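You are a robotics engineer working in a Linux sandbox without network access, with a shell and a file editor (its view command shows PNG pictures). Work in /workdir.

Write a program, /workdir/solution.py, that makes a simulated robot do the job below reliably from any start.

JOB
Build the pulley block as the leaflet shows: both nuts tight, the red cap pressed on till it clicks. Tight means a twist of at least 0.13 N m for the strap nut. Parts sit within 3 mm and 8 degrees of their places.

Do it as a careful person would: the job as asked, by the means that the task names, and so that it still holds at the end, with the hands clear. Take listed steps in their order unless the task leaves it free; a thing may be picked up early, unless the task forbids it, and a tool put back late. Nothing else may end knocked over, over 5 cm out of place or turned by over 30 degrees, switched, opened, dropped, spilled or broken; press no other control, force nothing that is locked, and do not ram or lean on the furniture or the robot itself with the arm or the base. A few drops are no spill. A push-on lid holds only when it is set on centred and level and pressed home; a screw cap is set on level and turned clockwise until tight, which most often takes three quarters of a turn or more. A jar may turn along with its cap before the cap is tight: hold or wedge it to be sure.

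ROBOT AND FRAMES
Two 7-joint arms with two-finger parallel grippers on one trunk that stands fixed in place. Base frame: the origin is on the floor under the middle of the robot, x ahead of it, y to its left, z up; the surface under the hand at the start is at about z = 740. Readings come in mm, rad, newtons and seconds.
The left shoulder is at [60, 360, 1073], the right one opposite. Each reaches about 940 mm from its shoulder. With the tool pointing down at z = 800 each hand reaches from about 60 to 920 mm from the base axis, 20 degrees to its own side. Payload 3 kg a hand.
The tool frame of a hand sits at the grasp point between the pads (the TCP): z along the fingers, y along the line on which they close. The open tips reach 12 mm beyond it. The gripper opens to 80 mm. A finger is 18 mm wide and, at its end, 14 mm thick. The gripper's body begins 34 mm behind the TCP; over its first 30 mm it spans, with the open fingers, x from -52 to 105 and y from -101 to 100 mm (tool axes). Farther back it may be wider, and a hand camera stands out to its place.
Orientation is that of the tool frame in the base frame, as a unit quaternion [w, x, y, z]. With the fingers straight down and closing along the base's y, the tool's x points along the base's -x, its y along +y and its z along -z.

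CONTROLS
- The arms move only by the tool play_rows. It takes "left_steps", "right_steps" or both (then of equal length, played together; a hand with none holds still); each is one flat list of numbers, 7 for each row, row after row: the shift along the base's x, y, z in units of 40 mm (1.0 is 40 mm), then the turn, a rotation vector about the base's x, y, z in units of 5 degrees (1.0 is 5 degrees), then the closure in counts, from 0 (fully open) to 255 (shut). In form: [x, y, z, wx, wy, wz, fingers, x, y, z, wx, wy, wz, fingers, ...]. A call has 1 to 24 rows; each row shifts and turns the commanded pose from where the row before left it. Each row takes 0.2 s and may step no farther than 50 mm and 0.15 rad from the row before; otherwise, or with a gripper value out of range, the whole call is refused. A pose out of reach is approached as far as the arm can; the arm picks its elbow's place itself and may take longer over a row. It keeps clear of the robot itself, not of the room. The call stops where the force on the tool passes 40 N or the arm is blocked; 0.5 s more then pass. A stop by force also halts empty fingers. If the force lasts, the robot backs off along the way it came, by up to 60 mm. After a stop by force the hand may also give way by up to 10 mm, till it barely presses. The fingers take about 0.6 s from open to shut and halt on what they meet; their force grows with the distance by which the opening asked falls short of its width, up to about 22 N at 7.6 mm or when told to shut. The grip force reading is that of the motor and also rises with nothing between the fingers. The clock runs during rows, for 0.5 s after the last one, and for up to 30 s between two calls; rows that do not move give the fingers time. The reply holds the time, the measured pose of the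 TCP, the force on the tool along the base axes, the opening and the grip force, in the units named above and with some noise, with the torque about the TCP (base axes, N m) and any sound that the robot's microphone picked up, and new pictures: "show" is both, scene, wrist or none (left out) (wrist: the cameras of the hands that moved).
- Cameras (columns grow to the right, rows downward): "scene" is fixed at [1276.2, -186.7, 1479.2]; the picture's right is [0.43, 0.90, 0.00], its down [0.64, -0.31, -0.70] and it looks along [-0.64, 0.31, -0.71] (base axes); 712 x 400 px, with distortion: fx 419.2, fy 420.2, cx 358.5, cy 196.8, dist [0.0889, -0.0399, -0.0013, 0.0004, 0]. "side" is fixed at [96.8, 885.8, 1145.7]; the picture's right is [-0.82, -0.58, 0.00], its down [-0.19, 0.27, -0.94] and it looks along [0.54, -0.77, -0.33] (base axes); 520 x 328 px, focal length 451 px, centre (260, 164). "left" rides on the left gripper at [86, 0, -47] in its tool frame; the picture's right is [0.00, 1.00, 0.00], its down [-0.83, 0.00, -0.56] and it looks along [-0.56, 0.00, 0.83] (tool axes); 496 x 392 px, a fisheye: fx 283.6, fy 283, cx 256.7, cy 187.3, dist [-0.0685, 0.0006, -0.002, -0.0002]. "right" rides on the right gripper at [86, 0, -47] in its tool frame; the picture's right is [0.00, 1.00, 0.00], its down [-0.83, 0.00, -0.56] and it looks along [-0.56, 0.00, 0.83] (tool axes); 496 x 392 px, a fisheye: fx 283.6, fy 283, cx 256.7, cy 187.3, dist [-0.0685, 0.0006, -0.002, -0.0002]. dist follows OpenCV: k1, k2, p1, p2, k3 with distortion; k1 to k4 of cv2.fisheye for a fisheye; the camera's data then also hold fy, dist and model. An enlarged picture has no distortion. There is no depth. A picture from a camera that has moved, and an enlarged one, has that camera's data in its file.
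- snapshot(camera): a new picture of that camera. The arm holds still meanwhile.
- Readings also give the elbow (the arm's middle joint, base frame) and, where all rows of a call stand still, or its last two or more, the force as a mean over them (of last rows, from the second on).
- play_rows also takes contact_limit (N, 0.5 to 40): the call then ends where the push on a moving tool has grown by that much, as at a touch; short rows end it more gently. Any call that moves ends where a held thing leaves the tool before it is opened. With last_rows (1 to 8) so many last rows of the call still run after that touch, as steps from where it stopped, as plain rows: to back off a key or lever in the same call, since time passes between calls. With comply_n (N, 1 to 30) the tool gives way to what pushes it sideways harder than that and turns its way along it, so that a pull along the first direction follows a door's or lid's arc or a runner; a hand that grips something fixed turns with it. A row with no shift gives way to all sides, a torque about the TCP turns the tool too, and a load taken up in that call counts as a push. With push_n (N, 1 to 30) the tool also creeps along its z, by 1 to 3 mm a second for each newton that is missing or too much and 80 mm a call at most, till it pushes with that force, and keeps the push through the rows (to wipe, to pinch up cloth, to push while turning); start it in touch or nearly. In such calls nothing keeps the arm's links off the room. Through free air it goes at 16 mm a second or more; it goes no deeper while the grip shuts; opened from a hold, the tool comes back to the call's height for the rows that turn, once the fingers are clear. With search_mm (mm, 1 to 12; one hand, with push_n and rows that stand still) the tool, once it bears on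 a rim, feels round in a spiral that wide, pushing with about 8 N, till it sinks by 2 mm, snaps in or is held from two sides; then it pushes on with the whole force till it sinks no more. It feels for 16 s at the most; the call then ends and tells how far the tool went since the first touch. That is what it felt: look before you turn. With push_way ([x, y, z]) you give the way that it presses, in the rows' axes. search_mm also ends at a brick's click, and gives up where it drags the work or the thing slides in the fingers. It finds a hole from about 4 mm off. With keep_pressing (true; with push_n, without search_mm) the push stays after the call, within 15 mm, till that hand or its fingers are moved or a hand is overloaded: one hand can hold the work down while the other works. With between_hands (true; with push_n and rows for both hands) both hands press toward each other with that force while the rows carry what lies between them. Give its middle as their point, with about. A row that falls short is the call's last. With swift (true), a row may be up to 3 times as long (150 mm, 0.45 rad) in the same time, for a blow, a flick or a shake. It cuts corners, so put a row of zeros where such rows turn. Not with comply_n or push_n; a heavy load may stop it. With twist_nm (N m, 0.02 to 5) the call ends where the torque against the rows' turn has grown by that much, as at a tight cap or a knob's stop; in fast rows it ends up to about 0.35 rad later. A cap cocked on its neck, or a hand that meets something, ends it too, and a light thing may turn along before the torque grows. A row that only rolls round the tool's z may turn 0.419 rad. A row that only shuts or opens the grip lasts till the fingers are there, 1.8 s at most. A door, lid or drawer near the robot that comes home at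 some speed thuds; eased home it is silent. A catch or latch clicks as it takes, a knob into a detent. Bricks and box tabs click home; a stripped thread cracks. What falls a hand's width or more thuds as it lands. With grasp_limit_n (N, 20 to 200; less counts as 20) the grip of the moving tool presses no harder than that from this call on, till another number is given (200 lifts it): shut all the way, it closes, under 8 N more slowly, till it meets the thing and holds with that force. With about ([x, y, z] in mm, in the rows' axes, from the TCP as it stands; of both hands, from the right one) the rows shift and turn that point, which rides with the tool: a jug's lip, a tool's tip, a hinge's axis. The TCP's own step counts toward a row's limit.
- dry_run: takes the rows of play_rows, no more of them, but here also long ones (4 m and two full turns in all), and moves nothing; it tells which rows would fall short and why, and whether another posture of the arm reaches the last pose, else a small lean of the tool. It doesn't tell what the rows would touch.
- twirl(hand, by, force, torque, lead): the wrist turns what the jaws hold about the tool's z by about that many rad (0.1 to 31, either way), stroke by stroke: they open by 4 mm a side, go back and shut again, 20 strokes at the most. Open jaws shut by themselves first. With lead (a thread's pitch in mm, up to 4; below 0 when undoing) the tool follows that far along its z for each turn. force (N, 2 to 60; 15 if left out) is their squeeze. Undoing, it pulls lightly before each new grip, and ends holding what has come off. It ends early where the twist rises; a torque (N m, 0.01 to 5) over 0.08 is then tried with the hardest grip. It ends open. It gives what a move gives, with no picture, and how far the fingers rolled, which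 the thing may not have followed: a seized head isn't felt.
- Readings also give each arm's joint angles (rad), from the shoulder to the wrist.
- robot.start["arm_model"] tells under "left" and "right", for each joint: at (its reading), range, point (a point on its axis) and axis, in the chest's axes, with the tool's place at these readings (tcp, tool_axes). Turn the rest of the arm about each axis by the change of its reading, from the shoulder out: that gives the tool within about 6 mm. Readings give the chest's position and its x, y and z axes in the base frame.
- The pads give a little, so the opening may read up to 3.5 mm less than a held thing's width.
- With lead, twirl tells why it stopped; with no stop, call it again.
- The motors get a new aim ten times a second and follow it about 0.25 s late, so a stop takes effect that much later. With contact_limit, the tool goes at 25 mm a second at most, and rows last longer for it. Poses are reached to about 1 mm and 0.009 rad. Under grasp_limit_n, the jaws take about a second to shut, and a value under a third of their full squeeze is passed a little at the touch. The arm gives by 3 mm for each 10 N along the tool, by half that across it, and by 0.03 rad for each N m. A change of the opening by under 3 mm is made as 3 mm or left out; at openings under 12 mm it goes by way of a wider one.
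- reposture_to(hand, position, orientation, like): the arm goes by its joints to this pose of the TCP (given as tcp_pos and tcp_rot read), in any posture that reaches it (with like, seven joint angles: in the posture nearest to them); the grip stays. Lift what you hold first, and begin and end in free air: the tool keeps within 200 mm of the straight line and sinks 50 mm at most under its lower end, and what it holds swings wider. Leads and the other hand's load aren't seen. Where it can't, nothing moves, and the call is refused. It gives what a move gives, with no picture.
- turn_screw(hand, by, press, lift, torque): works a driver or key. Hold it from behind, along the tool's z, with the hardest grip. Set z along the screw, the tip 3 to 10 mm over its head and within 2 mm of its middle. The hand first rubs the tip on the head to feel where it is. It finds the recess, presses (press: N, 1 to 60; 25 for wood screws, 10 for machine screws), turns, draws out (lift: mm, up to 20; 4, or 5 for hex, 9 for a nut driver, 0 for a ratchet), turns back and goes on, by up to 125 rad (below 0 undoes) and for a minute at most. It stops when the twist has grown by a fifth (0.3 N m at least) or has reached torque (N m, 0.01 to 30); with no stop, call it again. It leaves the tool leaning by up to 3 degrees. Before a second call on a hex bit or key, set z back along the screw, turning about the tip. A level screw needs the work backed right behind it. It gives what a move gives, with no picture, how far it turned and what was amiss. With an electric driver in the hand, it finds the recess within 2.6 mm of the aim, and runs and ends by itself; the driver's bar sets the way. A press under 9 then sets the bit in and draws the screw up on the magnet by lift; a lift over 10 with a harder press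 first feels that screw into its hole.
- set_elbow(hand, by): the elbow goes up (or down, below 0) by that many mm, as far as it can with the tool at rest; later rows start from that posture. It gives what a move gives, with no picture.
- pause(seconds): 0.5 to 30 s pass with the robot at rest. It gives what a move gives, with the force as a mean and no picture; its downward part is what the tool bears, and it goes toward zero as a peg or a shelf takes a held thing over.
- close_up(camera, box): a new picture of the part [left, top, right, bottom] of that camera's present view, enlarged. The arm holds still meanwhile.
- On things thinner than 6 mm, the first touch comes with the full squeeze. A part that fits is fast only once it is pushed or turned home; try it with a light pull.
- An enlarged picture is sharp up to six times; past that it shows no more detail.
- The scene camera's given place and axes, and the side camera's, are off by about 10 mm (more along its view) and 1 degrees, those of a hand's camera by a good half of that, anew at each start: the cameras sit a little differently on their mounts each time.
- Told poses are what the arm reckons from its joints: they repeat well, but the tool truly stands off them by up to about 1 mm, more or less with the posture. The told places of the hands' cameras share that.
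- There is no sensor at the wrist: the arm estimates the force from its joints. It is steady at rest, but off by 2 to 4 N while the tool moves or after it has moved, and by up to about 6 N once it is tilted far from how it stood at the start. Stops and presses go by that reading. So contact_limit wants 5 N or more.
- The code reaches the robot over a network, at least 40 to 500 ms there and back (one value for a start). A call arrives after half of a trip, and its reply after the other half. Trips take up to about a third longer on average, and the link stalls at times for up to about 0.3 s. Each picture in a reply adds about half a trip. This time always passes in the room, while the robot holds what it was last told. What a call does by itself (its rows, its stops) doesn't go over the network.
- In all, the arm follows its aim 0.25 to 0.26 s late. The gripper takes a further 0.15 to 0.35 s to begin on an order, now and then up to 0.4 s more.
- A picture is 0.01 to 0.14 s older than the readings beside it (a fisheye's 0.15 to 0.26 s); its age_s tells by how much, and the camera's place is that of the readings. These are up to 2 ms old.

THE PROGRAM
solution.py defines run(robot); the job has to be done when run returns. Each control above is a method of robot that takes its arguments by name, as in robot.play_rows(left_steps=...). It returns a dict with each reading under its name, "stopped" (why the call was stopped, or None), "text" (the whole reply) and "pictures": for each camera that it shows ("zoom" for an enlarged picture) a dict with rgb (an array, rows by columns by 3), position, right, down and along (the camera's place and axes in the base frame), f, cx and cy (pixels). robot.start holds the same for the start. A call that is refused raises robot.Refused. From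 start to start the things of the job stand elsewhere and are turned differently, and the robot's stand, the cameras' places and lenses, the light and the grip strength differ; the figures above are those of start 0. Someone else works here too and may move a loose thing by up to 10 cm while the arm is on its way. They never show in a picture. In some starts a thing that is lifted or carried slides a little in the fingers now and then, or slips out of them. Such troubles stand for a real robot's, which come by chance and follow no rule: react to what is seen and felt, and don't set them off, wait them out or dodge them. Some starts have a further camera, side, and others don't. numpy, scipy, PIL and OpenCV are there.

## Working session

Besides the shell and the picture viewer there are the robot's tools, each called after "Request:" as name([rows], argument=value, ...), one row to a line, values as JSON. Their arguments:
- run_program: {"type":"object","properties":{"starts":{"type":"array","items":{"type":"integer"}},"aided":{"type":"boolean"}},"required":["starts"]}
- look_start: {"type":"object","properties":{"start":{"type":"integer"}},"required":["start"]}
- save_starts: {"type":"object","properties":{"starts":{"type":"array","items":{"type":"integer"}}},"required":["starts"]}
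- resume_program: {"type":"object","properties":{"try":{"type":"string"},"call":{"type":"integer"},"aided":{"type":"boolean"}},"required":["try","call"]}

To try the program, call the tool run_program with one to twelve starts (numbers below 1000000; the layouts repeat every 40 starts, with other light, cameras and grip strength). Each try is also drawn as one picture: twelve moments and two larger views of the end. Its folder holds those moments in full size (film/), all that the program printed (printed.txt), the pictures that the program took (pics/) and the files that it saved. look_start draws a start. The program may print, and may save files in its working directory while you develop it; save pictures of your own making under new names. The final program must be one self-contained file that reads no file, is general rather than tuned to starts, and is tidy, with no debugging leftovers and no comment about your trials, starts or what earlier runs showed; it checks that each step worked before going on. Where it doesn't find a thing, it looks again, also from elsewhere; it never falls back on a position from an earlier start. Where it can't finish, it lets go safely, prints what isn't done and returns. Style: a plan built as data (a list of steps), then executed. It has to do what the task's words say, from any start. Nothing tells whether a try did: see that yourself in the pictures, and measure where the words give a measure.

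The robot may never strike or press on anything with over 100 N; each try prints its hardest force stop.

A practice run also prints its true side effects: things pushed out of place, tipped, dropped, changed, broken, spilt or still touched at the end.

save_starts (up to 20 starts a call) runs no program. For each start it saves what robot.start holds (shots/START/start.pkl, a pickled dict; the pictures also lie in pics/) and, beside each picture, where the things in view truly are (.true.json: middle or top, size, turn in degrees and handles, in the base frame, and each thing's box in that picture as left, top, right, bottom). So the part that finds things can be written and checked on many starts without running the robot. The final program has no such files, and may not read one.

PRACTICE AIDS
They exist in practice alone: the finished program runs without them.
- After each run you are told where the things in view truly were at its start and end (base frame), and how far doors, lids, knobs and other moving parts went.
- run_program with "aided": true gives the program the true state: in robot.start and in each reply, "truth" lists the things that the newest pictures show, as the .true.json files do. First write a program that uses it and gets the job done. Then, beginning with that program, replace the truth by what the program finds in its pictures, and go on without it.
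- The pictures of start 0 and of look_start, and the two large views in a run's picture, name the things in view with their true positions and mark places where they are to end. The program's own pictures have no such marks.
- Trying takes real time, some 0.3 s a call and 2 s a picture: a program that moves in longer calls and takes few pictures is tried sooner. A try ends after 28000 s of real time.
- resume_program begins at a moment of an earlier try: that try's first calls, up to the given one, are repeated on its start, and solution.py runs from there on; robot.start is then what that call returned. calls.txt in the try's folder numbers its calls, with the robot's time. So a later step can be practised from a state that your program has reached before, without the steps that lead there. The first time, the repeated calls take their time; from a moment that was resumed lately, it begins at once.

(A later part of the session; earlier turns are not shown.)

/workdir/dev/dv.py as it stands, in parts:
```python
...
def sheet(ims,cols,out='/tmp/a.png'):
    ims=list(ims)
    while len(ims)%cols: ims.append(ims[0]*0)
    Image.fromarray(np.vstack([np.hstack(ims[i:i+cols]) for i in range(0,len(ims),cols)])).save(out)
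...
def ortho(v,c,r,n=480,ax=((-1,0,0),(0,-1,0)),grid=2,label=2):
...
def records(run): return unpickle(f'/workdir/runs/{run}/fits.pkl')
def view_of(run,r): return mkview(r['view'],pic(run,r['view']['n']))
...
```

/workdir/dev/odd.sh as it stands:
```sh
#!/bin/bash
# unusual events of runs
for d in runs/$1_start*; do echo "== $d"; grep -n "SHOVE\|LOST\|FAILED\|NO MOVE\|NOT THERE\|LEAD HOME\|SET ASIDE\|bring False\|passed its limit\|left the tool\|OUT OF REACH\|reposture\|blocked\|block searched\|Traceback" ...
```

```bash
cd /workdir && sed -i '22a\    def measure_plates(s,a): pass' dev/mock.py; ./py dev/mock.py 3 2>&1 | tail -3 | cut -c1-200
```

```text
   take nut l (615 94 857 y-75 p0 r0)->(615 94 848 y-75 p0 r0) drop 0 cost 0 sh 1.0 st 528 True
TROUBLE 19 no cap is to be found
3 rows 1817 ['(540 520 1020 y0 p0 r0)', '(540 -520 1020 y0 p0 r0)']
```

Request:
run_program(starts=[57,58,59,60,61,63,64,65,67,68,69,70])

```text
start 57: the program ran to its end; ended at 1187 s after 524 calls; force stops 0; side effects: none; picture: runs/036_start57/film.png
truly, at the start (base frame, mm): bronze bush middle [515.0, 17.0, 756.0], turned 88.0 degrees; white sheave middle [623.0, 300.0, 756.0], turned 91.0 degrees; black spacer middle [568.0, 347.0, 756.0], turned -5.0 degrees; black spacer middle [521.0, 268.0, 756.0], turned -24.0 degrees; teak cheek middle [560.0, -218.0, 760.0], turned -90.0 degrees; bronze bush middle [792.0, 225.0, 756.0], turned -17.0 degrees; white sheave middle [651.0, 413.0, 753.0], turned 119.0 degrees; small becket eye middle [732.0, 95.0, 755.0], turned -91.0 degrees; large head eye middle [614.0, -101.0, 756.0], turned 38.0 degrees; teak cheek middle [665.0, -218.0, 760.0], turned -90.0 degrees; bronze bush middle [506.0, 178.0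, 756.0], turned -162.0 degrees; white sheave middle [781.0, 407.0, 754.0], turned -142.0 degrees; black spacer middle [689.0, 305.0, 756.0], turned 124.0 degrees; black spacer middle [766.0, 265.0, 756.0], turned 147.0 degrees; teak cheek middle [770.0, -218.0, 760.0], turned -90.0 degrees; steel strap middle [775.0, 50.0, 759.0], turned -90.0 degrees
truly, at the end (base frame, mm): bronze bush middle [666.0, 50.0, 789.0], turned 81.0 degrees; white sheave middle [666.0, 50.0, 767.0], turned 59.0 degrees; black spacer middle [666.0, 94.0, 767.0], turned -58.0 degrees; black spacer middle [666.0, 6.0, 767.0], turned -40.0 degrees; teak cheek middle [666.0, 50.0, 778.0], turned -90.0 degrees; bronze bush middle [666.0, 50.0, 811.0], turned -50.0 degrees; white sheave middle [666.0, 50.0, 789.0], turned 131.0 degrees; small becket eye middle [668.0, 109.0, 789.0], turned 86.0 degrees; large head eye middle [665.0, -15.0, 789.0], turned -91.0 degrees; teak cheek middle [666.0, 50.0, 800.0], turned -90.0 degrees; bronze bush middle [666.0, 50.0, 767.0], turned -169.0 degrees; white sheave middle [666.0, 50.0, 811.0], turned -128.0 degrees; black spacer middle [666.0, 94.0, 811.0], turned 92.0 degrees; black spacer middle [666.0, 6.0, 811.0], turned 162.0 degrees; teak cheek middle [666.0, 50.0, 822.0], turned -90.0 degrees; steel strap middle [666.0, 50.0, 828.0], turned -90.0 degrees
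The pulley block is built.
at 19 cap calls 524 pics 146 cpu 135 real 7366 MB 197

start 58: the program ran to its end; ended at 1434 s after 632 calls; force stops 0; side effects: none; picture: runs/036_start58/film.png
truly, at the start (base frame, mm): bronze bush middle [566.0, 120.0, 756.0], turned 17.0 degrees; white sheave middle [515.0, 240.0, 756.0], turned -90.0 degrees; black spacer middle [671.0, 229.0, 756.0], turned 179.0 degrees; black spacer middle [662.0, 153.0, 756.0], turned 55.0 degrees; teak cheek middle [510.0, -318.0, 760.0], turned -90.0 degrees; bronze bush middle [460.0, 92.0, 756.0], turned -74.0 degrees; white sheave middle [627.0, 369.0, 747.0], turned 55.0 degrees; small becket eye middle [602.0, -162.0, 755.0], turned 133.0 degrees; large head eye middle [754.0, -186.0, 755.0], turned -146.0 degrees; teak cheek middle [615.0, -318.0, 760.0], turned -90.0 degrees; bronze bush middle [469.0, 35.0, 756.0], turned -144.0 degrees; white sheave middle [611.0, 247.0, 756.0], turned 122.0 degrees; black spacer middle [521.0, 294.0, 756.0], turned -116.0 degrees; black spacer middle [492.0, 178.0, 756.0], turned -82.0 degrees; teak cheek middle [720.0, -318.0, 760.0], turned -90.0 degrees; steel strap middle [725.0, -50.0, 759.0], turned -90.0 degrees
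truly, at the end (base frame, mm): bronze bush middle [614.0, -50.0, 789.0], turned 9.0 degrees; white sheave middle [615.0, -50.0, 767.0], turned -103.0 degrees; black spacer middle [614.0, -7.0, 767.0], turned 165.0 degrees; black spacer middle [614.0, -7.0, 811.0], turned 37.0 degrees; teak cheek middle [614.0, -51.0, 778.0], turned -90.0 degrees; bronze bush middle [614.0, -50.0, 811.0], turned -83.0 degrees; white sheave middle [614.0, -50.0, 789.0], turned 28.0 degrees; small becket eye middle [614.0, 9.0, 789.0], turned 90.0 degrees; large head eye middle [615.0, -115.0, 789.0], turned -90.0 degrees; teak cheek middle [615.0, -50.0, 822.0], turned -90.0 degrees; bronze bush middle [615.0, -50.0, 767.0], turned -160.0 degrees; white sheave middle [614.0, -50.0, 811.0], turned 108.0 degrees; black spacer middle [615.0, -94.0, 811.0], turned -151.0 degrees; black spacer middle [614.0, -94.0, 767.0], turned -97.0 degrees; teak cheek middle [614.0, -50.0, 800.0], turned -90.0 degrees; steel strap middle [614.0, -50.0, 828.0], turned -90.0 degrees
The pulley block is built.
at 19 cap calls 632 pics 165 cpu 155 real 7208 MB 195

start 59: the program ran to its end; ended at 1633 s after 642 calls; force stops 0; side effects: none; picture: runs/036_start59/film.png
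truly, at the start (base frame, mm): bronze bush middle [457.0, 206.0, 756.0], turned 172.0 degrees; white sheave middle [529.0, 328.0, 756.0], turned -141.0 degrees; black spacer middle [706.0, 287.0, 756.0], turned -158.0 degrees; black spacer middle [613.0, 487.0, 747.0], turned 124.0 degrees; teak cheek middle [510.0, -168.0, 760.0], turned -90.0 degrees; bronze bush middle [573.0, 254.0, 756.0], turned 13.0 degrees; white sheave middle [714.0, 498.0, 747.0], turned -177.0 degrees; small becket eye middle [540.0, 164.0, 755.0], turned -37.0 degrees; large head eye middle [516.0, 77.0, 755.0], turned -69.0 degrees; teak cheek middle [615.0, -168.0, 760.0], turned -90.0 degrees; bronze bush middle [490.0, 261.0, 756.0], turned 172.0 degrees; white sheave middle [646.0, 369.0, 756.0], turned -130.0 degrees; black spacer middle [496.0, 474.0, 747.0], turned 4.0 degrees; black spacer middle [751.0, 337.0, 756.0], turned 21.0 degrees; teak cheek middle [720.0, -168.0, 760.0], turned -90.0 degrees; steel strap middle [725.0, 100.0, 759.0], turned -90.0 degrees
truly, at the end (base frame, mm): bronze bush middle [616.0, 99.0, 811.0], turned 157.0 degrees; white sheave middle [616.0, 99.0, 789.0], turned -177.0 degrees; black spacer middle [616.0, 143.0, 811.0], turned 173.0 degrees; black spacer middle [616.0, 55.0, 767.0], turned 85.0 degrees; teak cheek middle [616.0, 99.0, 800.0], turned -89.0 degrees; bronze bush middle [616.0, 99.0, 789.0], turned -29.0 degrees; white sheave middle [615.0, 99.0, 811.0], turned 153.0 degrees; small becket eye middle [615.0, 158.0, 789.0], turned 89.0 degrees; large head eye middle [616.0, 34.0, 789.0], turned -88.0 degrees; teak cheek middle [615.0, 99.0, 778.0], turned -90.0 degrees; bronze bush middle [615.0, 99.0, 767.0], turned 158.0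 degrees; white sheave middle [615.0, 99.0, 767.0], turned -160.0 degrees; black spacer middle [616.0, 56.0, 811.0], turned 3.0 degrees; black spacer middle [615.0, 143.0, 767.0], turned 5.0 degrees; teak cheek middle [616.0, 100.0, 822.0], turned -90.0 degrees; steel strap middle [616.0, 100.0, 828.0], turned -90.0 degrees
The pulley block is built.
at 19 cap calls 642 pics 168 cpu 205 real 8032 MB 197

start 60: the program ran to its end; ended at 1420 s after 541 calls; force stops 0; side effects: none; picture: runs/036_start60/film.png
truly, at the start (base frame, mm): bronze bush middle [792.0, 166.0, 756.0], turned 110.0 degrees; white sheave middle [642.0, 362.0, 753.0], turned -53.0 degrees; black spacer middle [758.0, 209.0, 756.0], turned 121.0 degrees; black spacer middle [734.0, 406.0, 747.0], turned -56.0 degrees; teak cheek middle [560.0, -268.0, 760.0], turned -90.0 degrees; bronze bush middle [791.0, 110.0, 756.0], turned -74.0 degrees; white sheave middle [593.0, 208.0, 756.0], turned 49.0 degrees; small becket eye middle [775.0, -117.0, 755.0], turned -21.0 degrees; large head eye middle [560.0, 37.0, 755.0], turned 124.0 degrees; teak cheek middle [665.0, -268.0, 760.0], turned -90.0 degrees; bronze bush middle [663.0, 158.0, 756.0], turned 79.0 degrees; white sheave middle [800.0, 287.0, 756.0], turned -71.0 degrees; black spacer middle [675.0, 227.0, 756.0], turned -171.0 degrees; black spacer middle [521.0, 408.0, 747.0], turned -112.0 degrees; teak cheek middle [770.0, -268.0, 760.0], turned -90.0 degrees; steel strap middle [775.0, 0.0, 759.0], turned -90.0 degrees
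truly, at the end (base frame, mm): bronze bush middle [665.0, -2.0, 789.0], turned 75.0 degrees; white sheave middle [665.0, -1.0, 811.0], turned -36.0 degrees; black spacer middle [665.0, -45.0, 811.0], turned 167.0 degrees; black spacer middle [665.0, -45.0, 767.0], turned -110.0 degrees; teak cheek middle [665.0, -2.0, 778.0], turned -89.0 degrees; bronze bush middle [665.0, -1.0, 811.0], turned -101.0 degrees; white sheave middle [664.0, -2.0, 789.0], turned 3.0 degrees; small becket eye middle [667.0, 57.0, 789.0], turned 81.0 degrees; large head eye middle [670.0, -66.0, 789.0], turned -75.0 degrees; teak cheek middle [665.0, -1.0, 800.0], turned -91.0 degrees; bronze bush middle [665.0, -1.0, 767.0], turned 77.0 degrees; white sheave middle [664.0, -1.0, 767.0], turned -102.0 degrees; black spacer middle [664.0, 42.0, 767.0], turned 174.0 degrees; black spacer middle [665.0, 43.0, 811.0], turned -142.0 degrees; teak cheek middle [665.0, -1.0, 822.0], turned -90.0 degrees; steel strap middle [665.0, -1.0, 828.0], turned -90.0 degrees
The pulley block is built.
at 19 cap calls 541 pics 149 cpu 175 real 7496 MB 193

start 61: the program ran to its end; ended at 1517 s after 611 calls; force stops 0; side effects: none; picture: runs/036_start61/film.png
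truly, at the start (base frame, mm): bronze bush middle [618.0, 151.0, 756.0], turned 89.0 degrees; white sheave middle [525.0, 349.0, 756.0], turned 80.0 degrees; black spacer middle [595.0, 401.0, 747.0], turned -73.0 degrees; black spacer middle [674.0, 309.0, 756.0], turned -113.0 degrees; teak cheek middle [560.0, -268.0, 760.0], turned -90.0 degrees; bronze bush middle [512.0, -51.0, 756.0], turned -97.0 degrees; white sheave middle [795.0, 413.0, 747.0], turned -80.0 degrees; small becket eye middle [545.0, 16.0, 755.0], turned -70.0 degrees; large head eye middle [633.0, -156.0, 756.0], turned 114.0 degrees; teak cheek middle [665.0, -268.0, 760.0], turned -90.0 degrees; bronze bush middle [791.0, 160.0, 756.0], turned -117.0 degrees; white sheave middle [667.0, 408.0, 747.0], turned -89.0 degrees; black spacer middle [623.0, 227.0, 756.0], turned 149.0 degrees; black spacer middle [707.0, 244.0, 756.0], turned 86.0 degrees; teak cheek middle [770.0, -268.0, 760.0], turned -90.0 degrees; steel strap middle [775.0, 0.0, 759.0], turned -90.0 degrees
truly, at the end (base frame, mm): bronze bush middle [665.0, -1.0, 811.0], turned 76.0 degrees; white sheave middle [665.0, -1.0, 767.0], turned 49.0 degrees; black spacer middle [665.0, -45.0, 767.0], turned -102.0 degrees; black spacer middle [665.0, 43.0, 811.0], turned -143.0 degrees; teak cheek middle [665.0, -1.0, 778.0], turned -90.0 degrees; bronze bush middle [666.0, -1.0, 767.0], turned -81.0 degrees; white sheave middle [665.0, -1.0, 789.0], turned -108.0 degrees; small becket eye middle [665.0, 58.0, 789.0], turned 90.0 degrees; large head eye middle [665.0, -66.0, 789.0], turned -89.0 degrees; teak cheek middle [665.0, -1.0, 822.0], turned -90.0 degrees; bronze bush middle [666.0, -1.0, 789.0], turned -147.0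 degrees; white sheave middle [665.0, -1.0, 811.0], turned -121.0 degrees; black spacer middle [665.0, 43.0, 767.0], turned 130.0 degrees; black spacer middle [665.0, -44.0, 811.0], turned 70.0 degrees; teak cheek middle [665.0, -1.0, 800.0], turned -90.0 degrees; steel strap middle [665.0, 0.0, 828.0], turned -90.0 degrees
The pulley block is built.
at 19 cap calls 611 pics 163 cpu 155 real 7317 MB 200

start 63: the program ran to its end; ended at 1408 s after 608 calls; force stops 0; side effects: none; picture: runs/036_start63/film.png
truly, at the start (base frame, mm): bronze bush middle [454.0, 46.0, 756.0], turned -116.0 degrees; white sheave middle [451.0, 224.0, 756.0], turned 118.0 degrees; black spacer middle [417.0, 334.0, 747.0], turned -160.0 degrees; black spacer middle [492.0, 326.0, 748.0], turned 170.0 degrees; teak cheek middle [460.0, -318.0, 760.0], turned -90.0 degrees; bronze bush middle [409.0, -71.0, 756.0], turned 64.0 degrees; white sheave middle [552.0, 135.0, 756.0], turned -146.0 degrees; small becket eye middle [443.0, -124.0, 755.0], turned -59.0 degrees; large head eye middle [452.0, -7.0, 755.0], turned -12.0 degrees; teak cheek middle [565.0, -318.0, 760.0], turned -90.0 degrees; bronze bush middle [429.0, 109.0, 756.0], turned -41.0 degrees; white sheave middle [697.0, 314.0, 753.0], turned -34.0 degrees; black spacer middle [639.0, 187.0, 756.0], turned 132.0 degrees; black spacer middle [635.0, 249.0, 756.0], turned 15.0 degrees; teak cheek middle [670.0, -318.0, 760.0], turned -90.0 degrees; steel strap middle [675.0, -50.0, 759.0], turned -90.0 degrees
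truly, at the end (base frame, mm): bronze bush middle [565.0, -51.0, 767.0], turned -130.0 degrees; white sheave middle [565.0, -50.0, 767.0], turned 118.0 degrees; black spacer middle [565.0, -7.0, 811.0], turned 170.0 degrees; black spacer middle [565.0, -93.0, 811.0], turned -97.0 degrees; teak cheek middle [565.0, -51.0, 778.0], turned -90.0 degrees; bronze bush middle [565.0, -50.0, 789.0], turned 52.0 degrees; white sheave middle [565.0, -50.0, 789.0], turned 153.0 degrees; small becket eye middle [565.0, 9.0, 789.0], turned 90.0 degrees; large head eye middle [565.0, -115.0, 789.0], turned -90.0 degrees; teak cheek middle [565.0, -50.0, 800.0], turned -90.0 degrees; bronze bush middle [565.0, -50.0, 811.0], turned -76.0 degrees; white sheave middle [565.0, -50.0, 811.0], turned -36.0 degrees; black spacer middle [565.0, -6.0, 767.0], turned 118.0 degrees; black spacer middle [565.0, -94.0, 767.0], turned -23.0 degrees; teak cheek middle [565.0, -50.0, 822.0], turned -90.0 degrees; steel strap middle [565.0, -50.0, 828.0], turned -90.0 degrees
The pulley block is built.
at 19 cap calls 608 pics 171 cpu 209 real 6916 MB 198

start 64: the program ran to its end; ended at 1178 s after 524 calls; force stops 0; side effects: none; picture: runs/036_start64/film.png
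truly, at the start (base frame, mm): bronze bush middle [550.0, 254.0, 756.0], turned -136.0 degrees; white sheave middle [788.0, 386.0, 756.0], turned 128.0 degrees; black spacer middle [548.0, 502.0, 747.0], turned -138.0 degrees; black spacer middle [518.0, 301.0, 756.0], turned 162.0 degrees; teak cheek middle [560.0, -168.0, 760.0], turned -90.0 degrees; bronze bush middle [640.0, 232.0, 756.0], turned 56.0 degrees; white sheave middle [785.0, 494.0, 747.0], turned -34.0 degrees; small becket eye middle [527.0, 177.0, 755.0], turned -148.0 degrees; large head eye middle [622.0, -21.0, 756.0], turned 0.0 degrees; teak cheek middle [665.0, -168.0, 760.0], turned -90.0 degrees; bronze bush middle [515.0, 124.0, 756.0], turned 180.0 degrees; white sheave middle [638.0, 511.0, 747.0], turned 24.0 degrees; black spacer middle [587.0, 325.0, 756.0], turned -1.0 degrees; black spacer middle [643.0, 349.0, 756.0], turned -175.0 degrees; teak cheek middle [770.0, -168.0, 760.0], turned -90.0 degrees; steel strap middle [775.0, 100.0, 759.0], turned -90.0 degrees
truly, at the end (base frame, mm): bronze bush middle [664.0, 100.0, 789.0], turned -146.0 degrees; white sheave middle [664.0, 101.0, 789.0], turned 105.0 degrees; black spacer middle [664.0, 57.0, 767.0], turned 174.0 degrees; black spacer middle [665.0, 144.0, 811.0], turned 129.0 degrees; teak cheek middle [665.0, 100.0, 778.0], turned -91.0 degrees; bronze bush middle [664.0, 100.0, 811.0], turned 70.0 degrees; white sheave middle [664.0, 100.0, 811.0], turned -50.0 degrees; small becket eye middle [666.0, 160.0, 789.0], turned 89.0 degrees; large head eye middle [666.0, 35.0, 789.0], turned -87.0 degrees; teak cheek middle [665.0, 101.0, 800.0], turned -91.0 degrees; bronze bush middle [665.0, 100.0, 767.0], turned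 -171.0 degrees; white sheave middle [666.0, 100.0, 767.0], turned -26.0 degrees; black spacer middle [664.0, 57.0, 811.0], turned -2.0 degrees; black spacer middle [666.0, 144.0, 767.0], turned 169.0 degrees; teak cheek middle [665.0, 100.0, 822.0], turned -91.0 degrees; steel strap middle [665.0, 101.0, 828.0], turned -91.0 degrees
The pulley block is built.
at 19 cap calls 524 pics 146 cpu 167 real 6590 MB 198

start 65: the program ran to its end; ended at 1381 s after 612 calls; force stops 0; side effects: none; picture: runs/036_start65/film.png
truly, at the start (base frame, mm): bronze bush middle [513.0, -126.0, 756.0], turned 86.0 degrees; white sheave middle [565.0, 260.0, 756.0], turned -33.0 degrees; black spacer middle [785.0, 224.0, 756.0], turned 67.0 degrees; black spacer middle [664.0, 408.0, 747.0], turned 128.0 degrees; teak cheek middle [560.0, -268.0, 760.0], turned -90.0 degrees; bronze bush middle [599.0, 156.0, 756.0], turned -156.0 degrees; white sheave middle [533.0, 362.0, 753.0], turned -121.0 degrees; small becket eye middle [561.0, 20.0, 755.0], turned -87.0 degrees; large head eye middle [588.0, -128.0, 755.0], turned 55.0 degrees; teak cheek middle [665.0, -268.0, 760.0], turned -90.0 degrees; bronze bush middle [649.0, 148.0, 756.0], turned 134.0 degrees; white sheave middle [771.0, 336.0, 756.0], turned -154.0 degrees; black spacer middle [516.0, 185.0, 756.0], turned -136.0 degrees; black spacer middle [583.0, 199.0, 756.0], turned 91.0 degrees; teak cheek middle [770.0, -268.0, 760.0], turned -90.0 degrees; steel strap middle [775.0, 0.0, 759.0], turned -90.0 degrees
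truly, at the end (base frame, mm): bronze bush middle [665.0, 0.0, 811.0], turned 143.0 degrees; white sheave middle [665.0, 0.0, 789.0], turned -47.0 degrees; black spacer middle [665.0, 44.0, 767.0], turned 54.0 degrees; black spacer middle [666.0, 44.0, 811.0], turned 97.0 degrees; teak cheek middle [665.0, 0.0, 778.0], turned -90.0 degrees; bronze bush middle [665.0, 0.0, 767.0], turned -174.0 degrees; white sheave middle [666.0, 0.0, 811.0], turned -105.0 degrees; small becket eye middle [665.0, 60.0, 789.0], turned 89.0 degrees; large head eye middle [666.0, -65.0, 789.0], turned -89.0 degrees; teak cheek middle [666.0, 0.0, 800.0], turned -90.0 degrees; bronze bush middle [665.0, 0.0, 789.0], turned 119.0 degrees; white sheave middle [664.0, 0.0, 767.0], turned 174.0 degrees; black spacer middle [665.0, -44.0, 767.0], turned -154.0 degrees; black spacer middle [666.0, -43.0, 811.0], turned 41.0 degrees; teak cheek middle [665.0, 0.0, 822.0], turned -90.0 degrees; steel strap middle [665.0, 1.0, 828.0], turned -90.0 degrees
The pulley block is built.
at 19 cap calls 612 pics 163 cpu 188 real 7472 MB 192

start 67: the program ran to its end; ended at 1296 s after 573 calls; force stops 0; side effects: none; picture: runs/036_start67/film.png
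truly, at the start (base frame, mm): bronze bush middle [520.0, 145.0, 756.0], turned -70.0 degrees; white sheave middle [636.0, 403.0, 747.0], turned 139.0 degrees; black spacer middle [643.0, 286.0, 756.0], turned 76.0 degrees; black spacer middle [552.0, 268.0, 756.0], turned -22.0 degrees; teak cheek middle [560.0, -268.0, 760.0], turned -90.0 degrees; bronze bush middle [674.0, 150.0, 756.0], turned -42.0 degrees; white sheave middle [795.0, 194.0, 756.0], turned 55.0 degrees; small becket eye middle [613.0, -131.0, 756.0], turned -48.0 degrees; large head eye middle [739.0, -158.0, 755.0], turned -31.0 degrees; teak cheek middle [665.0, -268.0, 760.0], turned -90.0 degrees; bronze bush middle [506.0, -150.0, 756.0], turned 79.0 degrees; white sheave middle [763.0, 331.0, 756.0], turned 157.0 degrees; black spacer middle [716.0, 241.0, 756.0], turned 103.0 degrees; black spacer middle [660.0, 188.0, 756.0], turned -104.0 degrees; teak cheek middle [770.0, -268.0, 760.0], turned -90.0 degrees; steel strap middle [775.0, 0.0, 759.0], turned -90.0 degrees
truly, at the end (base frame, mm): bronze bush middle [666.0, 0.0, 767.0], turned -82.0 degrees; white sheave middle [665.0, 1.0, 789.0], turned 113.0 degrees; black spacer middle [665.0, 44.0, 811.0], turned 47.0 degrees; black spacer middle [665.0, -44.0, 767.0], turned -38.0 degrees; teak cheek middle [665.0, 0.0, 778.0], turned -90.0 degrees; bronze bush middle [666.0, 0.0, 811.0], turned -56.0 degrees; white sheave middle [666.0, 0.0, 811.0], turned 26.0 degrees; small becket eye middle [665.0, 59.0, 789.0], turned 91.0 degrees; large head eye middle [665.0, -65.0, 789.0], turned -90.0 degrees; teak cheek middle [666.0, 1.0, 800.0], turned -89.0 degrees; bronze bush middle [665.0, 0.0, 789.0], turned 93.0 degrees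; white sheave middle [665.0, 0.0, 767.0], turned 123.0 degrees; black spacer middle [666.0, 44.0, 767.0], turned 85.0 degrees; black spacer middle [666.0, -44.0, 811.0], turned -149.0 degrees; teak cheek middle [666.0, 1.0, 822.0], turned -90.0 degrees; steel strap middle [665.0, 0.0, 828.0], turned -90.0 degrees
The pulley block is built.
at 19 cap calls 573 pics 157 cpu 181 real 7040 MB 200

start 68: the program ran to its end; ended at 1509 s after 628 calls; force stops 0; side effects: none; picture: runs/036_start68/film.png
truly, at the start (base frame, mm): bronze bush middle [572.0, 205.0, 756.0], turned 174.0 degrees; white sheave middle [773.0, 368.0, 756.0], turned -66.0 degrees; black spacer middle [763.0, 495.0, 747.0], turned -8.0 degrees; black spacer middle [715.0, 442.0, 756.0], turned -1.0 degrees; teak cheek middle [560.0, -168.0, 760.0], turned -90.0 degrees; bronze bush middle [601.0, 261.0, 756.0], turned -91.0 degrees; white sheave middle [528.0, 508.0, 747.0], turned -131.0 degrees; small becket eye middle [843.0, -153.0, 746.0], turned 80.0 degrees; large head eye middle [568.0, 65.0, 755.0], turned 148.0 degrees; teak cheek middle [665.0, -168.0, 760.0], turned -90.0 degrees; bronze bush middle [818.0, 211.0, 756.0], turned 178.0 degrees; white sheave middle [671.0, 326.0, 756.0], turned 89.0 degrees; black spacer middle [618.0, 411.0, 756.0], turned 4.0 degrees; black spacer middle [789.0, 432.0, 756.0], turned -167.0 degrees; teak cheek middle [770.0, -168.0, 760.0], turned -90.0 degrees; steel strap middle [775.0, 100.0, 759.0], turned -90.0 degrees
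truly, at the end (base frame, mm): bronze bush middle [665.0, 99.0, 789.0], turned 149.0 degrees; white sheave middle [666.0, 99.0, 767.0], turned -97.0 degrees; black spacer middle [665.0, 144.0, 767.0], turned -46.0 degrees; black spacer middle [665.0, 143.0, 811.0], turned -31.0 degrees; teak cheek middle [665.0, 99.0, 778.0], turned -90.0 degrees; bronze bush middle [665.0, 99.0, 767.0], turned -119.0 degrees; white sheave middle [666.0, 99.0, 789.0], turned -178.0 degrees; small becket eye middle [665.0, 159.0, 789.0], turned 91.0 degrees; large head eye middle [666.0, 34.0, 789.0], turned -89.0 degrees; teak cheek middle [665.0, 100.0, 800.0], turned -89.0 degrees; bronze bush middle [666.0, 99.0, 811.0], turned 125.0 degrees; white sheave middle [666.0, 99.0, 811.0], turned 60.0 degrees; black spacer middle [665.0, 55.0, 767.0], turned -26.0 degrees; black spacer middle [666.0, 56.0, 811.0], turned -145.0 degrees; teak cheek middle [665.0, 100.0, 822.0], turned -90.0 degrees; steel strap middle [665.0, 100.0, 828.0], turned 90.0 degrees
The pulley block is built.
at 19 cap calls 628 pics 167 cpu 151 real 7538 MB 186

start 69: the program ran to its end; ended at 1455 s after 645 calls; force stops 0; side effects: none; picture: runs/036_start69/film.png
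truly, at the start (base frame, mm): bronze bush middle [534.0, 104.0, 756.0], turned -162.0 degrees; white sheave middle [596.0, 241.0, 756.0], turned -159.0 degrees; black spacer middle [717.0, 359.0, 747.0], turned -138.0 degrees; black spacer middle [788.0, 347.0, 747.0], turned 4.0 degrees; teak cheek middle [560.0, -318.0, 760.0], turned -90.0 degrees; bronze bush middle [643.0, 108.0, 756.0], turned 34.0 degrees; white sheave middle [592.0, 346.0, 747.0], turned -70.0 degrees; small becket eye middle [650.0, -170.0, 755.0], turned -29.0 degrees; large head eye middle [558.0, -66.0, 755.0], turned 77.0 degrees; teak cheek middle [665.0, -318.0, 760.0], turned -90.0 degrees; bronze bush middle [718.0, 49.0, 756.0], turned -149.0 degrees; white sheave middle [795.0, 233.0, 756.0], turned -86.0 degrees; black spacer middle [572.0, 180.0, 756.0], turned -162.0 degrees; black spacer middle [764.0, 292.0, 756.0], turned 12.0 degrees; teak cheek middle [770.0, -318.0, 760.0], turned -90.0 degrees; steel strap middle [775.0, -50.0, 759.0], turned -90.0 degrees
truly, at the end (base frame, mm): bronze bush middle [665.0, -51.0, 767.0], turned -174.0 degrees; white sheave middle [664.0, -51.0, 789.0], turned -173.0 degrees; black spacer middle [665.0, -8.0, 767.0], turned -167.0 degrees; black spacer middle [665.0, -8.0, 811.0], turned 5.0 degrees; teak cheek middle [665.0, -52.0, 778.0], turned -91.0 degrees; bronze bush middle [665.0, -51.0, 811.0], turned -23.0 degrees; white sheave middle [665.0, -51.0, 767.0], turned -100.0 degrees; small becket eye middle [666.0, 8.0, 789.0], turned 89.0 degrees; large head eye middle [665.0, -116.0, 789.0], turned -90.0 degrees; teak cheek middle [665.0, -52.0, 800.0], turned -90.0 degrees; bronze bush middle [665.0, -51.0, 789.0],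 turned -79.0 degrees; white sheave middle [665.0, -51.0, 811.0], turned -98.0 degrees; black spacer middle [665.0, -95.0, 811.0], turned 170.0 degrees; black spacer middle [665.0, -95.0, 767.0], turned -18.0 degrees; teak cheek middle [665.0, -51.0, 822.0], turned -90.0 degrees; steel strap middle [665.0, -51.0, 828.0], turned -91.0 degrees
The pulley block is built.
at 19 cap calls 645 pics 174 cpu 236 real 7255 MB 198

start 70: the program ran to its end; ended at 1561 s after 628 calls; force stops 0; side effects: none; picture: runs/036_start70/film.png
truly, at the start (base frame, mm): bronze bush middle [726.0, 185.0, 756.0], turned -140.0 degrees; white sheave middle [576.0, 325.0, 756.0], turned -7.0 degrees; black spacer middle [778.0, 415.0, 748.0], turned 174.0 degrees; black spacer middle [823.0, 245.0, 756.0], turned 147.0 degrees; teak cheek middle [610.0, -218.0, 760.0], turned -90.0 degrees; bronze bush middle [871.0, 288.0, 756.0], turned -121.0 degrees; white sheave middle [791.0, 337.0, 756.0], turned -46.0 degrees; small becket eye middle [724.0, -103.0, 755.0], turned -92.0 degrees; large head eye middle [610.0, 112.0, 755.0], turned 4.0 degrees; teak cheek middle [715.0, -218.0, 760.0], turned -90.0 degrees; bronze bush middle [616.0, 225.0, 756.0], turned -167.0 degrees; white sheave middle [750.0, 466.0, 747.0], turned 94.0 degrees; black spacer middle [650.0, 432.0, 747.0], turned -137.0 degrees; black spacer middle [571.0, 458.0, 747.0], turned -178.0 degrees; teak cheek middle [820.0, -218.0, 760.0], turned -90.0 degrees; steel strap middle [825.0, 50.0, 759.0], turned -90.0 degrees
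truly, at the end (base frame, mm): bronze bush middle [716.0, 49.0, 789.0], turned -124.0 degrees; white sheave middle [717.0, 48.0, 789.0], turned -38.0 degrees; black spacer middle [716.0, 5.0, 811.0], turned 83.0 degrees; black spacer middle [716.0, 93.0, 811.0], turned 102.0 degrees; teak cheek middle [716.0, 49.0, 778.0], turned -90.0 degrees; bronze bush middle [716.0, 49.0, 811.0], turned -151.0 degrees; white sheave middle [716.0, 48.0, 767.0], turned -79.0 degrees; small becket eye middle [716.0, 108.0, 789.0], turned 89.0 degrees; large head eye middle [716.0, -16.0, 789.0], turned -90.0 degrees; teak cheek middle [716.0, 49.0, 800.0], turned -90.0 degrees; bronze bush middle [716.0, 49.0, 767.0], turned 173.0 degrees; white sheave middle [717.0, 49.0, 811.0], turned 49.0 degrees; black spacer middle [716.0, 5.0, 767.0], turned -175.0 degrees; black spacer middle [716.0, 93.0, 767.0], turned 154.0 degrees; teak cheek middle [716.0, 49.0, 822.0], turned -90.0 degrees; steel strap middle [716.0, 49.0, 828.0], turned -90.0 degrees
Stopped: the block stays a little askew in its jig. Not done: square the block in its jig.
at 19 cap calls 628 pics 162 cpu 184 real 7536 MB 189
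```

```bash
cd /workdir && dev/odd.sh 036 120 12
```

```text
== runs/036_start57
81: 108 200.8 play_rows l tcp [622.3 300.2 804.5] F [0.0 -0.2 -2.2] w 43.6 STOP:stopped in row 4 (left hand): the held t
82: 108 200.8 LOST in check_hold [622 301 797]
375: 511 1160.6 LEAD HOME cheek
== runs/036_start58
189: 288 507.4 play_rows r tcp [584.3 -182.3 879.2] F [0.0 0.2 -1.9] w 5.9 STOP:stopped in row 9 (right hand): the held 
190: 288 507.4 LOST in check_hold [584 -182 872]
191: 290 510.4 block searched; missing cpu 103 []
241: 376 650.9 play_rows l tcp [571.3 199.0 793.4] F [0.8 -0.7 -0.1] w 0.0 STOP:stopped in row 8 (left hand): the held t
242: 376 650.9 LOST in check_hold [572 199 787]
255: 388 670.6 play_rows l tcp [672.3 10.7 898.7] F [1.5 -0.4 -2.3] w 0.0 STOP:stopped in row 12 (left hand): the held t
256: 388 670.6 LOST in check_hold [673 11 892]
257: 391 678.3 block searched; missing cpu 123 []
302: 466 815.8 bring False bottom 134.8 lat [-59.7 0.2]
303: 466 815.8 SET ASIDE cheek
304: 468 821.2 play_rows r tcp [505.4 215.4 780.1] F [0.9 -1.1 0.5] w 0.0 STOP:stopped in row 1 (right hand): the held t
305: 468 821.2 LOST in check_hold [525 205 770]
== runs/036_start59
6: 53 104.4 reposture_to l tcp [539.0 519.6 1020.0] F [0.3 0.1 -1.0] w 79.9
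112: 118 264.5 NOT THERE
113: 118 264.5 take sheave l (646 368 763 y-45 p0 r0)->(615 99 812 y-75 p0 r0) drop 40 cost 4 sh 1.2 st 509 w 65.2 g 0 F
116: 120 267.3 LOST in examine [646 368 756]
327: 464 897.1 play_rows r tcp [691.2 -26.2 851.9] F [0.0 -0.4 -0.7] w 0.0 STOP:stopped in row 6 (right hand): the held 
328: 464 897.1 LOST in check_hold [691 -7 841]
329: 467 904.9 block searched; missing cpu 169 []
407: 559 1473.6 play_rows l tcp [707.6 193.8 841.7] F [0.0 -0.9 -1.0] w 0.0 STOP:stopped in row 11 (left hand): the held
408: 559 1473.6 LOST in check_hold [702 195 833]
409: 561 1476.1 block searched; missing cpu 197 []
455: 611 1574.4 LEAD HOME cheek
463: 620 1591.1 LEAD HOME cheek
== runs/036_start60
105: 121 254.7 LEAD HOME sheave
112: 132 289.1 reposture_to l tcp [540.1 520.6 1019.9] F [-2.7 -0.8 -1.8] w 65.0
308: 415 833.5 play_rows r tcp [751.9 -111.8 839.4] F [0.6 0.4 1.3] w 0.0 STOP:stopped in row 7 (right hand): the held t
309: 415 833.5 LOST in check_hold [752 -112 829]
310: 417 836.1 block searched; missing cpu 161 []
406: 527 1387.8 LEAD HOME cheek
== runs/036_start61
177: 259 514.7 play_rows r tcp [634.3 -130.4 879.2] F [-0.2 -0.5 -1.4] w 0.1 STOP:stopped in row 9 (right hand): the hel
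178: 259 514.7 LOST in check_hold [634 -130 872]
179: 261 517.8 block searched; missing cpu 91 []
352: 504 1298.8 play_rows l tcp [659.4 150.6 817.8] F [0.3 -0.6 0.8] w 0.0 STOP:stopped in row 5 (left hand): the held t
353: 504 1298.8 LOST in check_hold [659 150 807]
375: 535 1352.6 play_rows r tcp [763.3 -59.6 854.5] F [-0.1 0.2 0.3] w 0.0 STOP:stopped in row 6 (right hand): the held 
376: 535 1352.6 LOST in check_hold [762 -61 847]
377: 537 1355.0 block searched; missing cpu 147 []
422: 597 1486.8 LEAD HOME cheek
== runs/036_start63
6: 30 59.0 reposture_to r tcp [540.9 -520.0 1020.0] F [-0.2 -0.5 -1.5] w 80.0
201: 253 450.8 LEAD HOME large eye
224: 286 510.5 NOT THERE
225: 286 510.5 take bush r (429 109 763 y90 p0 r0)->(564 -50 818 y74 p0 r0) drop 0 cost 0 sh 1.2 st 519 w 25.4 g 0 FAILE
228: 288 512.7 LOST in examine [429 109 756]
235: 295 529.4 LOST in examine [416 205 758]
372: 474 984.0 play_rows r tcp [595.0 -127.6 876.9] F [-0.7 0.3 -1.3] w 0.0 STOP:stopped in row 9 (right hand): the held
373: 474 984.0 LOST in check_hold [595 -128 867]
374: 476 987.3 block searched; missing cpu 171 []
387: 491 1032.1 play_rows r tcp [606.7 -140.0 843.7] F [-0.9 -0.2 -1.0] w 0.0 STOP:stopped in row 4 (right hand): the he
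388: 491 1032.1 LOST in check_hold [605 -140 834]
389: 493 1034.9 block searched; missing cpu 198 []
== runs/036_start64
6: 69 100.7 reposture_to l tcp [540.1 520.0 1020.7] F [0.5 0.0 0.8] w 80.0
407: 511 1151.8 LEAD HOME cheek
== runs/036_start65
100: 88 166.8 NOT THERE
101: 88 166.8 take nut l (673 -94 770 y-45 p-6 r0)->(545 75 770 y-75 p-6 r0) drop 0 cost 23 RELAY sh 0.8 st 703 w 30.2 g
104: 90 169.0 LOST in examine [673 -94 758]
111: 100 197.1 block searched; missing cpu 123 []
146: 156 301.1 LEAD HOME sheave
150: 160 311.2 reposture_to l tcp [540.1 520.4 1019.6] F [-0.2 0.3 -1.1] w 64.2
236: 289 532.7 LEAD HOME small eye
460: 601 1361.4 LEAD HOME cheek
== runs/036_start67
117: 117 228.0 play_rows l tcp [759.8 303.3 804.7] F [-1.4 0.4 -0.2] w 0.0 STOP:stopped in row 5 (left hand): the held t
118: 117 228.0 LOST in check_hold [760 304 798]
141: 149 283.4 NOT THERE
142: 149 283.4 take spacer l (551 267 763 y-59 p0 r0)->(664 43 811 y-75 p0 r0) drop 38 cost 4 sh 1.2 st 425 w 27.3 g 0 F
145: 151 285.7 LOST in examine [552 267 757]
366: 467 963.0 play_rows r tcp [818.6 0.6 845.7] F [-0.6 -0.5 2.6] w 0.0 STOP:stopped in row 4 (right hand): the held th
367: 467 963.0 LOST in check_hold [820 1 835]
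443: 560 1273.2 LEAD HOME cheek
== runs/036_start68
6: 69 115.5 reposture_to l tcp [539.5 520.2 1019.3] F [0.0 -0.5 -1.0] w 80.0
146: 231 430.7 play_rows r tcp [839.0 -165.9 806.2] F [1.0 2.1 0.7] w 0.0 STOP:stopped in row 4 (right hand): the held t
147: 231 430.7 LOST in check_hold [842 -152 789]
183: 276 516.7 play_rows r tcp [658.7 -141.2 797.5] F [0.8 2.5 -0.3] w 24.8 STOP:stopped in row 5 (right hand): the held
184: 276 516.7 LOST in check_hold [658 -141 790]
244: 370 677.3 play_rows l tcp [723.4 158.8 899.3] F [-0.9 -0.1 -0.8] w 0.0 STOP:stopped in row 16 (left hand): the held
245: 370 677.3 LOST in check_hold [723 159 892]
246: 372 680.1 block searched; missing cpu 99 []
337: 495 1073.2 play_rows l tcp [630.8 4.3 861.1] F [-0.2 -1.4 1.1] w 0.0 STOP:stopped in row 5 (left hand): the held th
338: 495 1073.2 LOST in check_hold [632 5 851]
339: 497 1078.1 block searched; missing cpu 135 []
369: 533 1183.0 play_rows l tcp [585.9 -60.3 803.6] F [-1.3 -0.1 0.2] w 0.0 STOP:stopped in row 5 (left hand): the held 
== runs/036_start69
130: 147 248.0 play_rows l tcp [747.6 205.6 807.5] F [0.9 1.8 0.3] w 0.0 STOP:stopped in row 10 (left hand): the held th
131: 147 248.0 LOST in check_hold [748 206 800]
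169: 198 337.7 play_rows l tcp [644.5 96.3 809.9] F [0.6 0.7 -0.4] w 0.0 STOP:stopped in row 4 (left hand): the held thi
170: 198 337.7 LOST in check_hold [644 97 803]
171: 201 345.1 block searched; missing cpu 128 []
203: 248 431.1 LEAD HOME sheave
246: 317 552.9 play_rows r tcp [652.4 -261.7 805.8] F [0.1 -0.6 0.9] w 6.0 STOP:stopped in row 6 (right hand): the held 
247: 317 552.9 LOST in check_hold [653 -262 799]
354: 483 812.0 play_rows l tcp [621.4 10.8 885.1] F [-0.3 1.6 -0.4] w 0.0 STOP:stopped in row 9 (left hand): the held th
355: 483 812.0 LOST in check_hold [621 11 874]
356: 486 819.9 block searched; missing cpu 186 []
360: 494 863.1 block searched; missing cpu 210 []
== runs/036_start70
193: 239 492.1 LEAD HOME sheave
215: 275 568.8 LEAD HOME small eye
442: 592 1490.4 LEAD HOME cheek
450: 605 1518.0 LEAD HOME cheek
458: 615 1535.4 LEAD HOME cheek
```

```bash
cd /workdir && cp -r src src_v26 && sed -n '/STEP 7/,$p' runs/036_start60/trace.txt | grep -v "  fit \|  seen \|shut to\|STEP\|JOINTS" | grep -v "play_rows.*contact_limit.*w [0-9.]* *$" | sed "s/; the commanded.*//; s/{[^}]*}//; s/stopped in //; s/the force on the tool changed by as much as was asked/touch/; s/drop.*st / /" | awk '{$1=$1};1' | cut -c1-110; cat > /tmp/v.py <<'E'
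from dv import *
run='036_start60'; ims=[]
for r in records(run):
    if r['ctx'] in('pins','plates') and int(r['step'].split()[0])>=8:
        v=view_of(run,r); ims.append(ortho(v,(665,0,789),110,n=260,grid=110,label=9)); cv2.putText(ims[-1],r['step'],(3,250),0,.5,(255,255,0))
sheet(ims,6)
E
./py /tmp/v.py
```

```text
240 496.6 take small eye r (761 -111 765 y-20 p-5 r0)->(664 43 811 y89 p6 r0) 678 w 17.3 g 34
243 501.5 base [664.4 -0.2 749.2] 90.2
247 512.0 bring True bottom 49.5 lat [0.8 0.1]
250 517.6 SEAT small eye [0.1 -0.2 1.5] tilt 2.6 yaw -0.0
261 546.0 take large eye r (569 19 764 y-41 p12 r-1)->(664 -44 812 y105 p6 r0) 556 w 16.7 g 34
264 551.9 base [664.5 0.6 748.7] 90.1
270 564.8 bring True bottom 48.3 lat [-0.2 0.1]
273 568.9 SEAT large eye [-0.4 -0.9 1.9] tilt 7.0 yaw 1.7
280 583.6 take cheek r (664 -267 767 y90 p0 r0)->(664 0 812 y90 p0 r0) 532 w 58.0 g 34
283 587.7 base [663.8 0.0 749.4] 89.9
286 596.2 bring True bottom 53.8 lat [0.4 0.1]
289 603.2 SEAT cheek [-0.8 -1.0 0.9] tilt 0.6 yaw 0.2
300 625.5 take bush l (790 110 763 y-45 p0 r0)->(663 0 818 y-75 p0 r0) 692 w 14.5 g 35
303 629.5 base [665.0 -0.0 748.8] 89.7
309 641.7 bring True bottom 55.6 lat [-0.3 0.3]
312 645.7 SEAT bush [0.6 0.7 1.7] tilt 1.1 yaw -0.8
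322 664.4 take sheave l (641 362 760 y-89 p7 r0)->(665 0 817 y-75 p-6 r0) 505 w 54.8 g 34
325 669.1 base [664.3 0.1 748.9] 90.0
330 679.4 play_rows l tcp [665.2 -1.6 832.8] F [-2.0 -0.9 -0.7] w 54.4 STOP:row 10 (left hand): touch
332 682.8 bring True bottom 54.6 lat [0.7 0.7]
335 686.4 SEAT sheave [0.1 -0.4 1.2] tilt 0.1 yaw -0.0
343 701.7 take spacer l (520 408 754 y-45 p0 r0)->(664 44 817 y-74 p0 r0) 391 w 16.2 g 34
346 706.6 base [665.0 -0.6 748.7] 90.3
349 715.1 bring True bottom 55.5 lat [0.6 -0.0]
352 718.9 SEAT spacer [1.1 -0.0 1.7] tilt 0.5 yaw -2.5
359 731.1 take spacer l (757 208 763 y-120 p0 r0)->(665 -44 817 y-74 p0 r0) 634 w 16.3 g 34
362 735.2 base [665.4 -0.4 749.4] 90.3
365 743.6 bring True bottom 55.3 lat [0.3 -0.7]
368 747.6 SEAT spacer [0.5 0.1 0.4] tilt 0.5 yaw -2.1
379 770.1 take cheek r (769 -267 767 y90 p0 r0)->(665 0 829 y90 p0 r0) 635 w 58.0 g 34
382 774.2 base [664.7 -0.8 749.4] 90.3
385 781.7 bring True bottom 69.7 lat [-0.1 0.0]
388 785.1 SEAT cheek [0.2 0.0 -0.9] tilt 2.3 yaw -0.7
395 798.9 take strap r (573 -47 761 y59 p0 r0)->(664 -3 838 y90 p0 r0) 523 w 21.5 g 34
398 802.2 base [665.0 -0.8 749.0] 90.5
401 809.9 bring True bottom 77.1 lat [0.3 0.0]
404 814.7 SEAT strap [0.0 -0.2 1.0] tilt 1.3 yaw 0.0
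414 831.4 take nut r (781 -164 768 y59 p0 r0)->(664 43 848 y75 p0 r0) 666 w 20.6 g 34
415 833.5 play_rows r tcp [751.9 -111.8 839.4] F [0.6 0.4 1.3] w 0.0 STOP:row 7 (right hand): the held thing l
415 833.5 LOST in check_hold [752 -112 829]
417 836.1 block searched; missing cpu 161 []
419 861.8 survey done; missing cpu 162
428 877.8 take nut r (767 -145 770 y59 p0 r0)->(664 43 848 y75 p0 r0) 658 w 19.7 g 34
431 882.0 base [664.7 -1.0 749.5] 90.5
434 888.9 play_rows r tcp [664.8 42.1 857.1] F [1.5 1.4 1.8] w 19.7 STOP:row 5 (right hand): touch
434 888.9 bring True bottom 87.3 lat [0.4 0.1]
435 891.4 play_rows r tcp [664.7 42.1 857.1] F [1.7 1.9 2.2] w 19.7
436 919.2 twirl r tcp [666.7 43.3 856.0] F [0.7 2.1 1.0] w 31.9 rolled 6.301
437 982.8 twirl r tcp [666.8 44.4 853.6] F [0.4 0.3 0.3] w 32.0 rolled 18.326
438 1051.4 twirl r tcp [666.5 43.8 851.2] F [1.4 0.7 0.3] w 32.0 STOP:the twist at the wrist rose to the torqu
439 1063.6 twirl r tcp [667.8 43.2 851.6] F [0.9 1.6 -0.2] w 32.0 STOP:the twist at the wrist rose to the torq
441 1066.7 PLATES [-0.4 -0.5 0.1] -4.5
443 1069.3 SEAT nut [-0.9 0.8 2.0] tilt 0.5 yaw -0.2
454 1092.3 take nut l (588 -107 770 y-90 p0 r0)->(660 -44 848 y-79 p0 r0) 625 w 21.0 g 34
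457 1095.8 base [664.8 -0.4 749.3] 85.5
460 1102.8 play_rows l tcp [661.2 -42.8 858.2] F [-2.1 -1.0 1.2] w 21.0 STOP:row 5 (left hand): touch
460 1102.8 bring True bottom 87.2 lat [-0.0 0.1]
461 1105.3 play_rows l tcp [661.2 -42.8 858.2] F [-2.5 -0.4 3.6] w 21.0
462 1133.1 twirl l tcp [660.7 -44.7 857.3] F [0.4 -0.3 0.1] w 34.3 rolled 6.301
463 1195.6 twirl l tcp [660.4 -45.3 856.4] F [-0.8 -1.5 1.5] w 33.7 rolled 18.5
464 1262.9 twirl l tcp [660.6 -44.3 855.2] F [-1.0 -0.2 -0.8] w 31.7 STOP:the twist at the wrist rose to the t
465 1275.1 twirl l tcp [660.6 -44.4 855.3] F [-0.1 0.6 -0.5] w 31.7 STOP:the twist at the wrist rose to the to
467 1278.2 PLATES [0.0 -0.9 0.1] -6.2
469 1280.9 SEAT nut [0.3 0.2 1.5] tilt 0.6 yaw -0.3
476 1294.0 take washer l (702 107 762 y-75 p0 r0)->(664 0 842 y-81 p0 r0) 611 w 21.8 g 34
479 1297.9 base [664.8 -1.8 748.5] 84.1
485 1309.0 bring True bottom 82.0 lat [0.6 -0.2]
488 1312.8 SEAT washer [0.4 -0.7 1.1] tilt 0.7 yaw 0.0
496 1331.0 take cap r (860 -259 754 y45 p12 r0)->(544 -180 764 y59 p5 r0) 698 w 18.0 g 34
510 1362.0 take cap l (545 -179 763 y-90 p0 r0)->(664 -1 848 y-80 p0 r0) 646 w 17.5 g 34
513 1365.7 base [665.2 -1.9 748.7] 84.1
516 1372.9 bring True bottom 88.1 lat [0.2 0.3]
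517 1374.2 play_rows l tcp [665.4 -1.6 851.0] F [-2.6 2.6 7.8] w 17.5
518 1375.4 play_rows l tcp [665.3 -1.8 850.9] F [-2.8 4.0 11.0] w 17.5
519 1376.7 play_rows l tcp [665.2 -1.7 850.9] F [-2.0 2.9 13.7] w 17.5
520 1378.0 play_rows l tcp [665.5 -1.7 850.8] F [-4.7 3.6 17.6] w 17.5
521 1379.3 play_rows l tcp [665.3 -1.5 850.0] F [-4.8 5.0 21.0] w 17.5 HEARD:snap
522 1380.5 play_rows l tcp [665.2 -1.4 850.0] F [0.0 0.8 1.7] w 17.5
523 1382.0 play_rows l tcp [665.2 -1.4 850.0] F [0.4 0.5 1.3] w 27.5
525 1384.2 SEAT cap [0.2 0.3 0.7] tilt 0.2 yaw -1.3
527 1387.8 PLATES [0.2 -1.0 -0.1] -6.1
527 1387.8 LEAD HOME cheek
536 1407.6 take cheek r (664 0 830 y83 p0 r0)->(664 0 830 y90 p0 r0) 616 w 58.0 g 34
540 1414.6 PLATES [-0.3 -1.3 -0.1] -0.1
```

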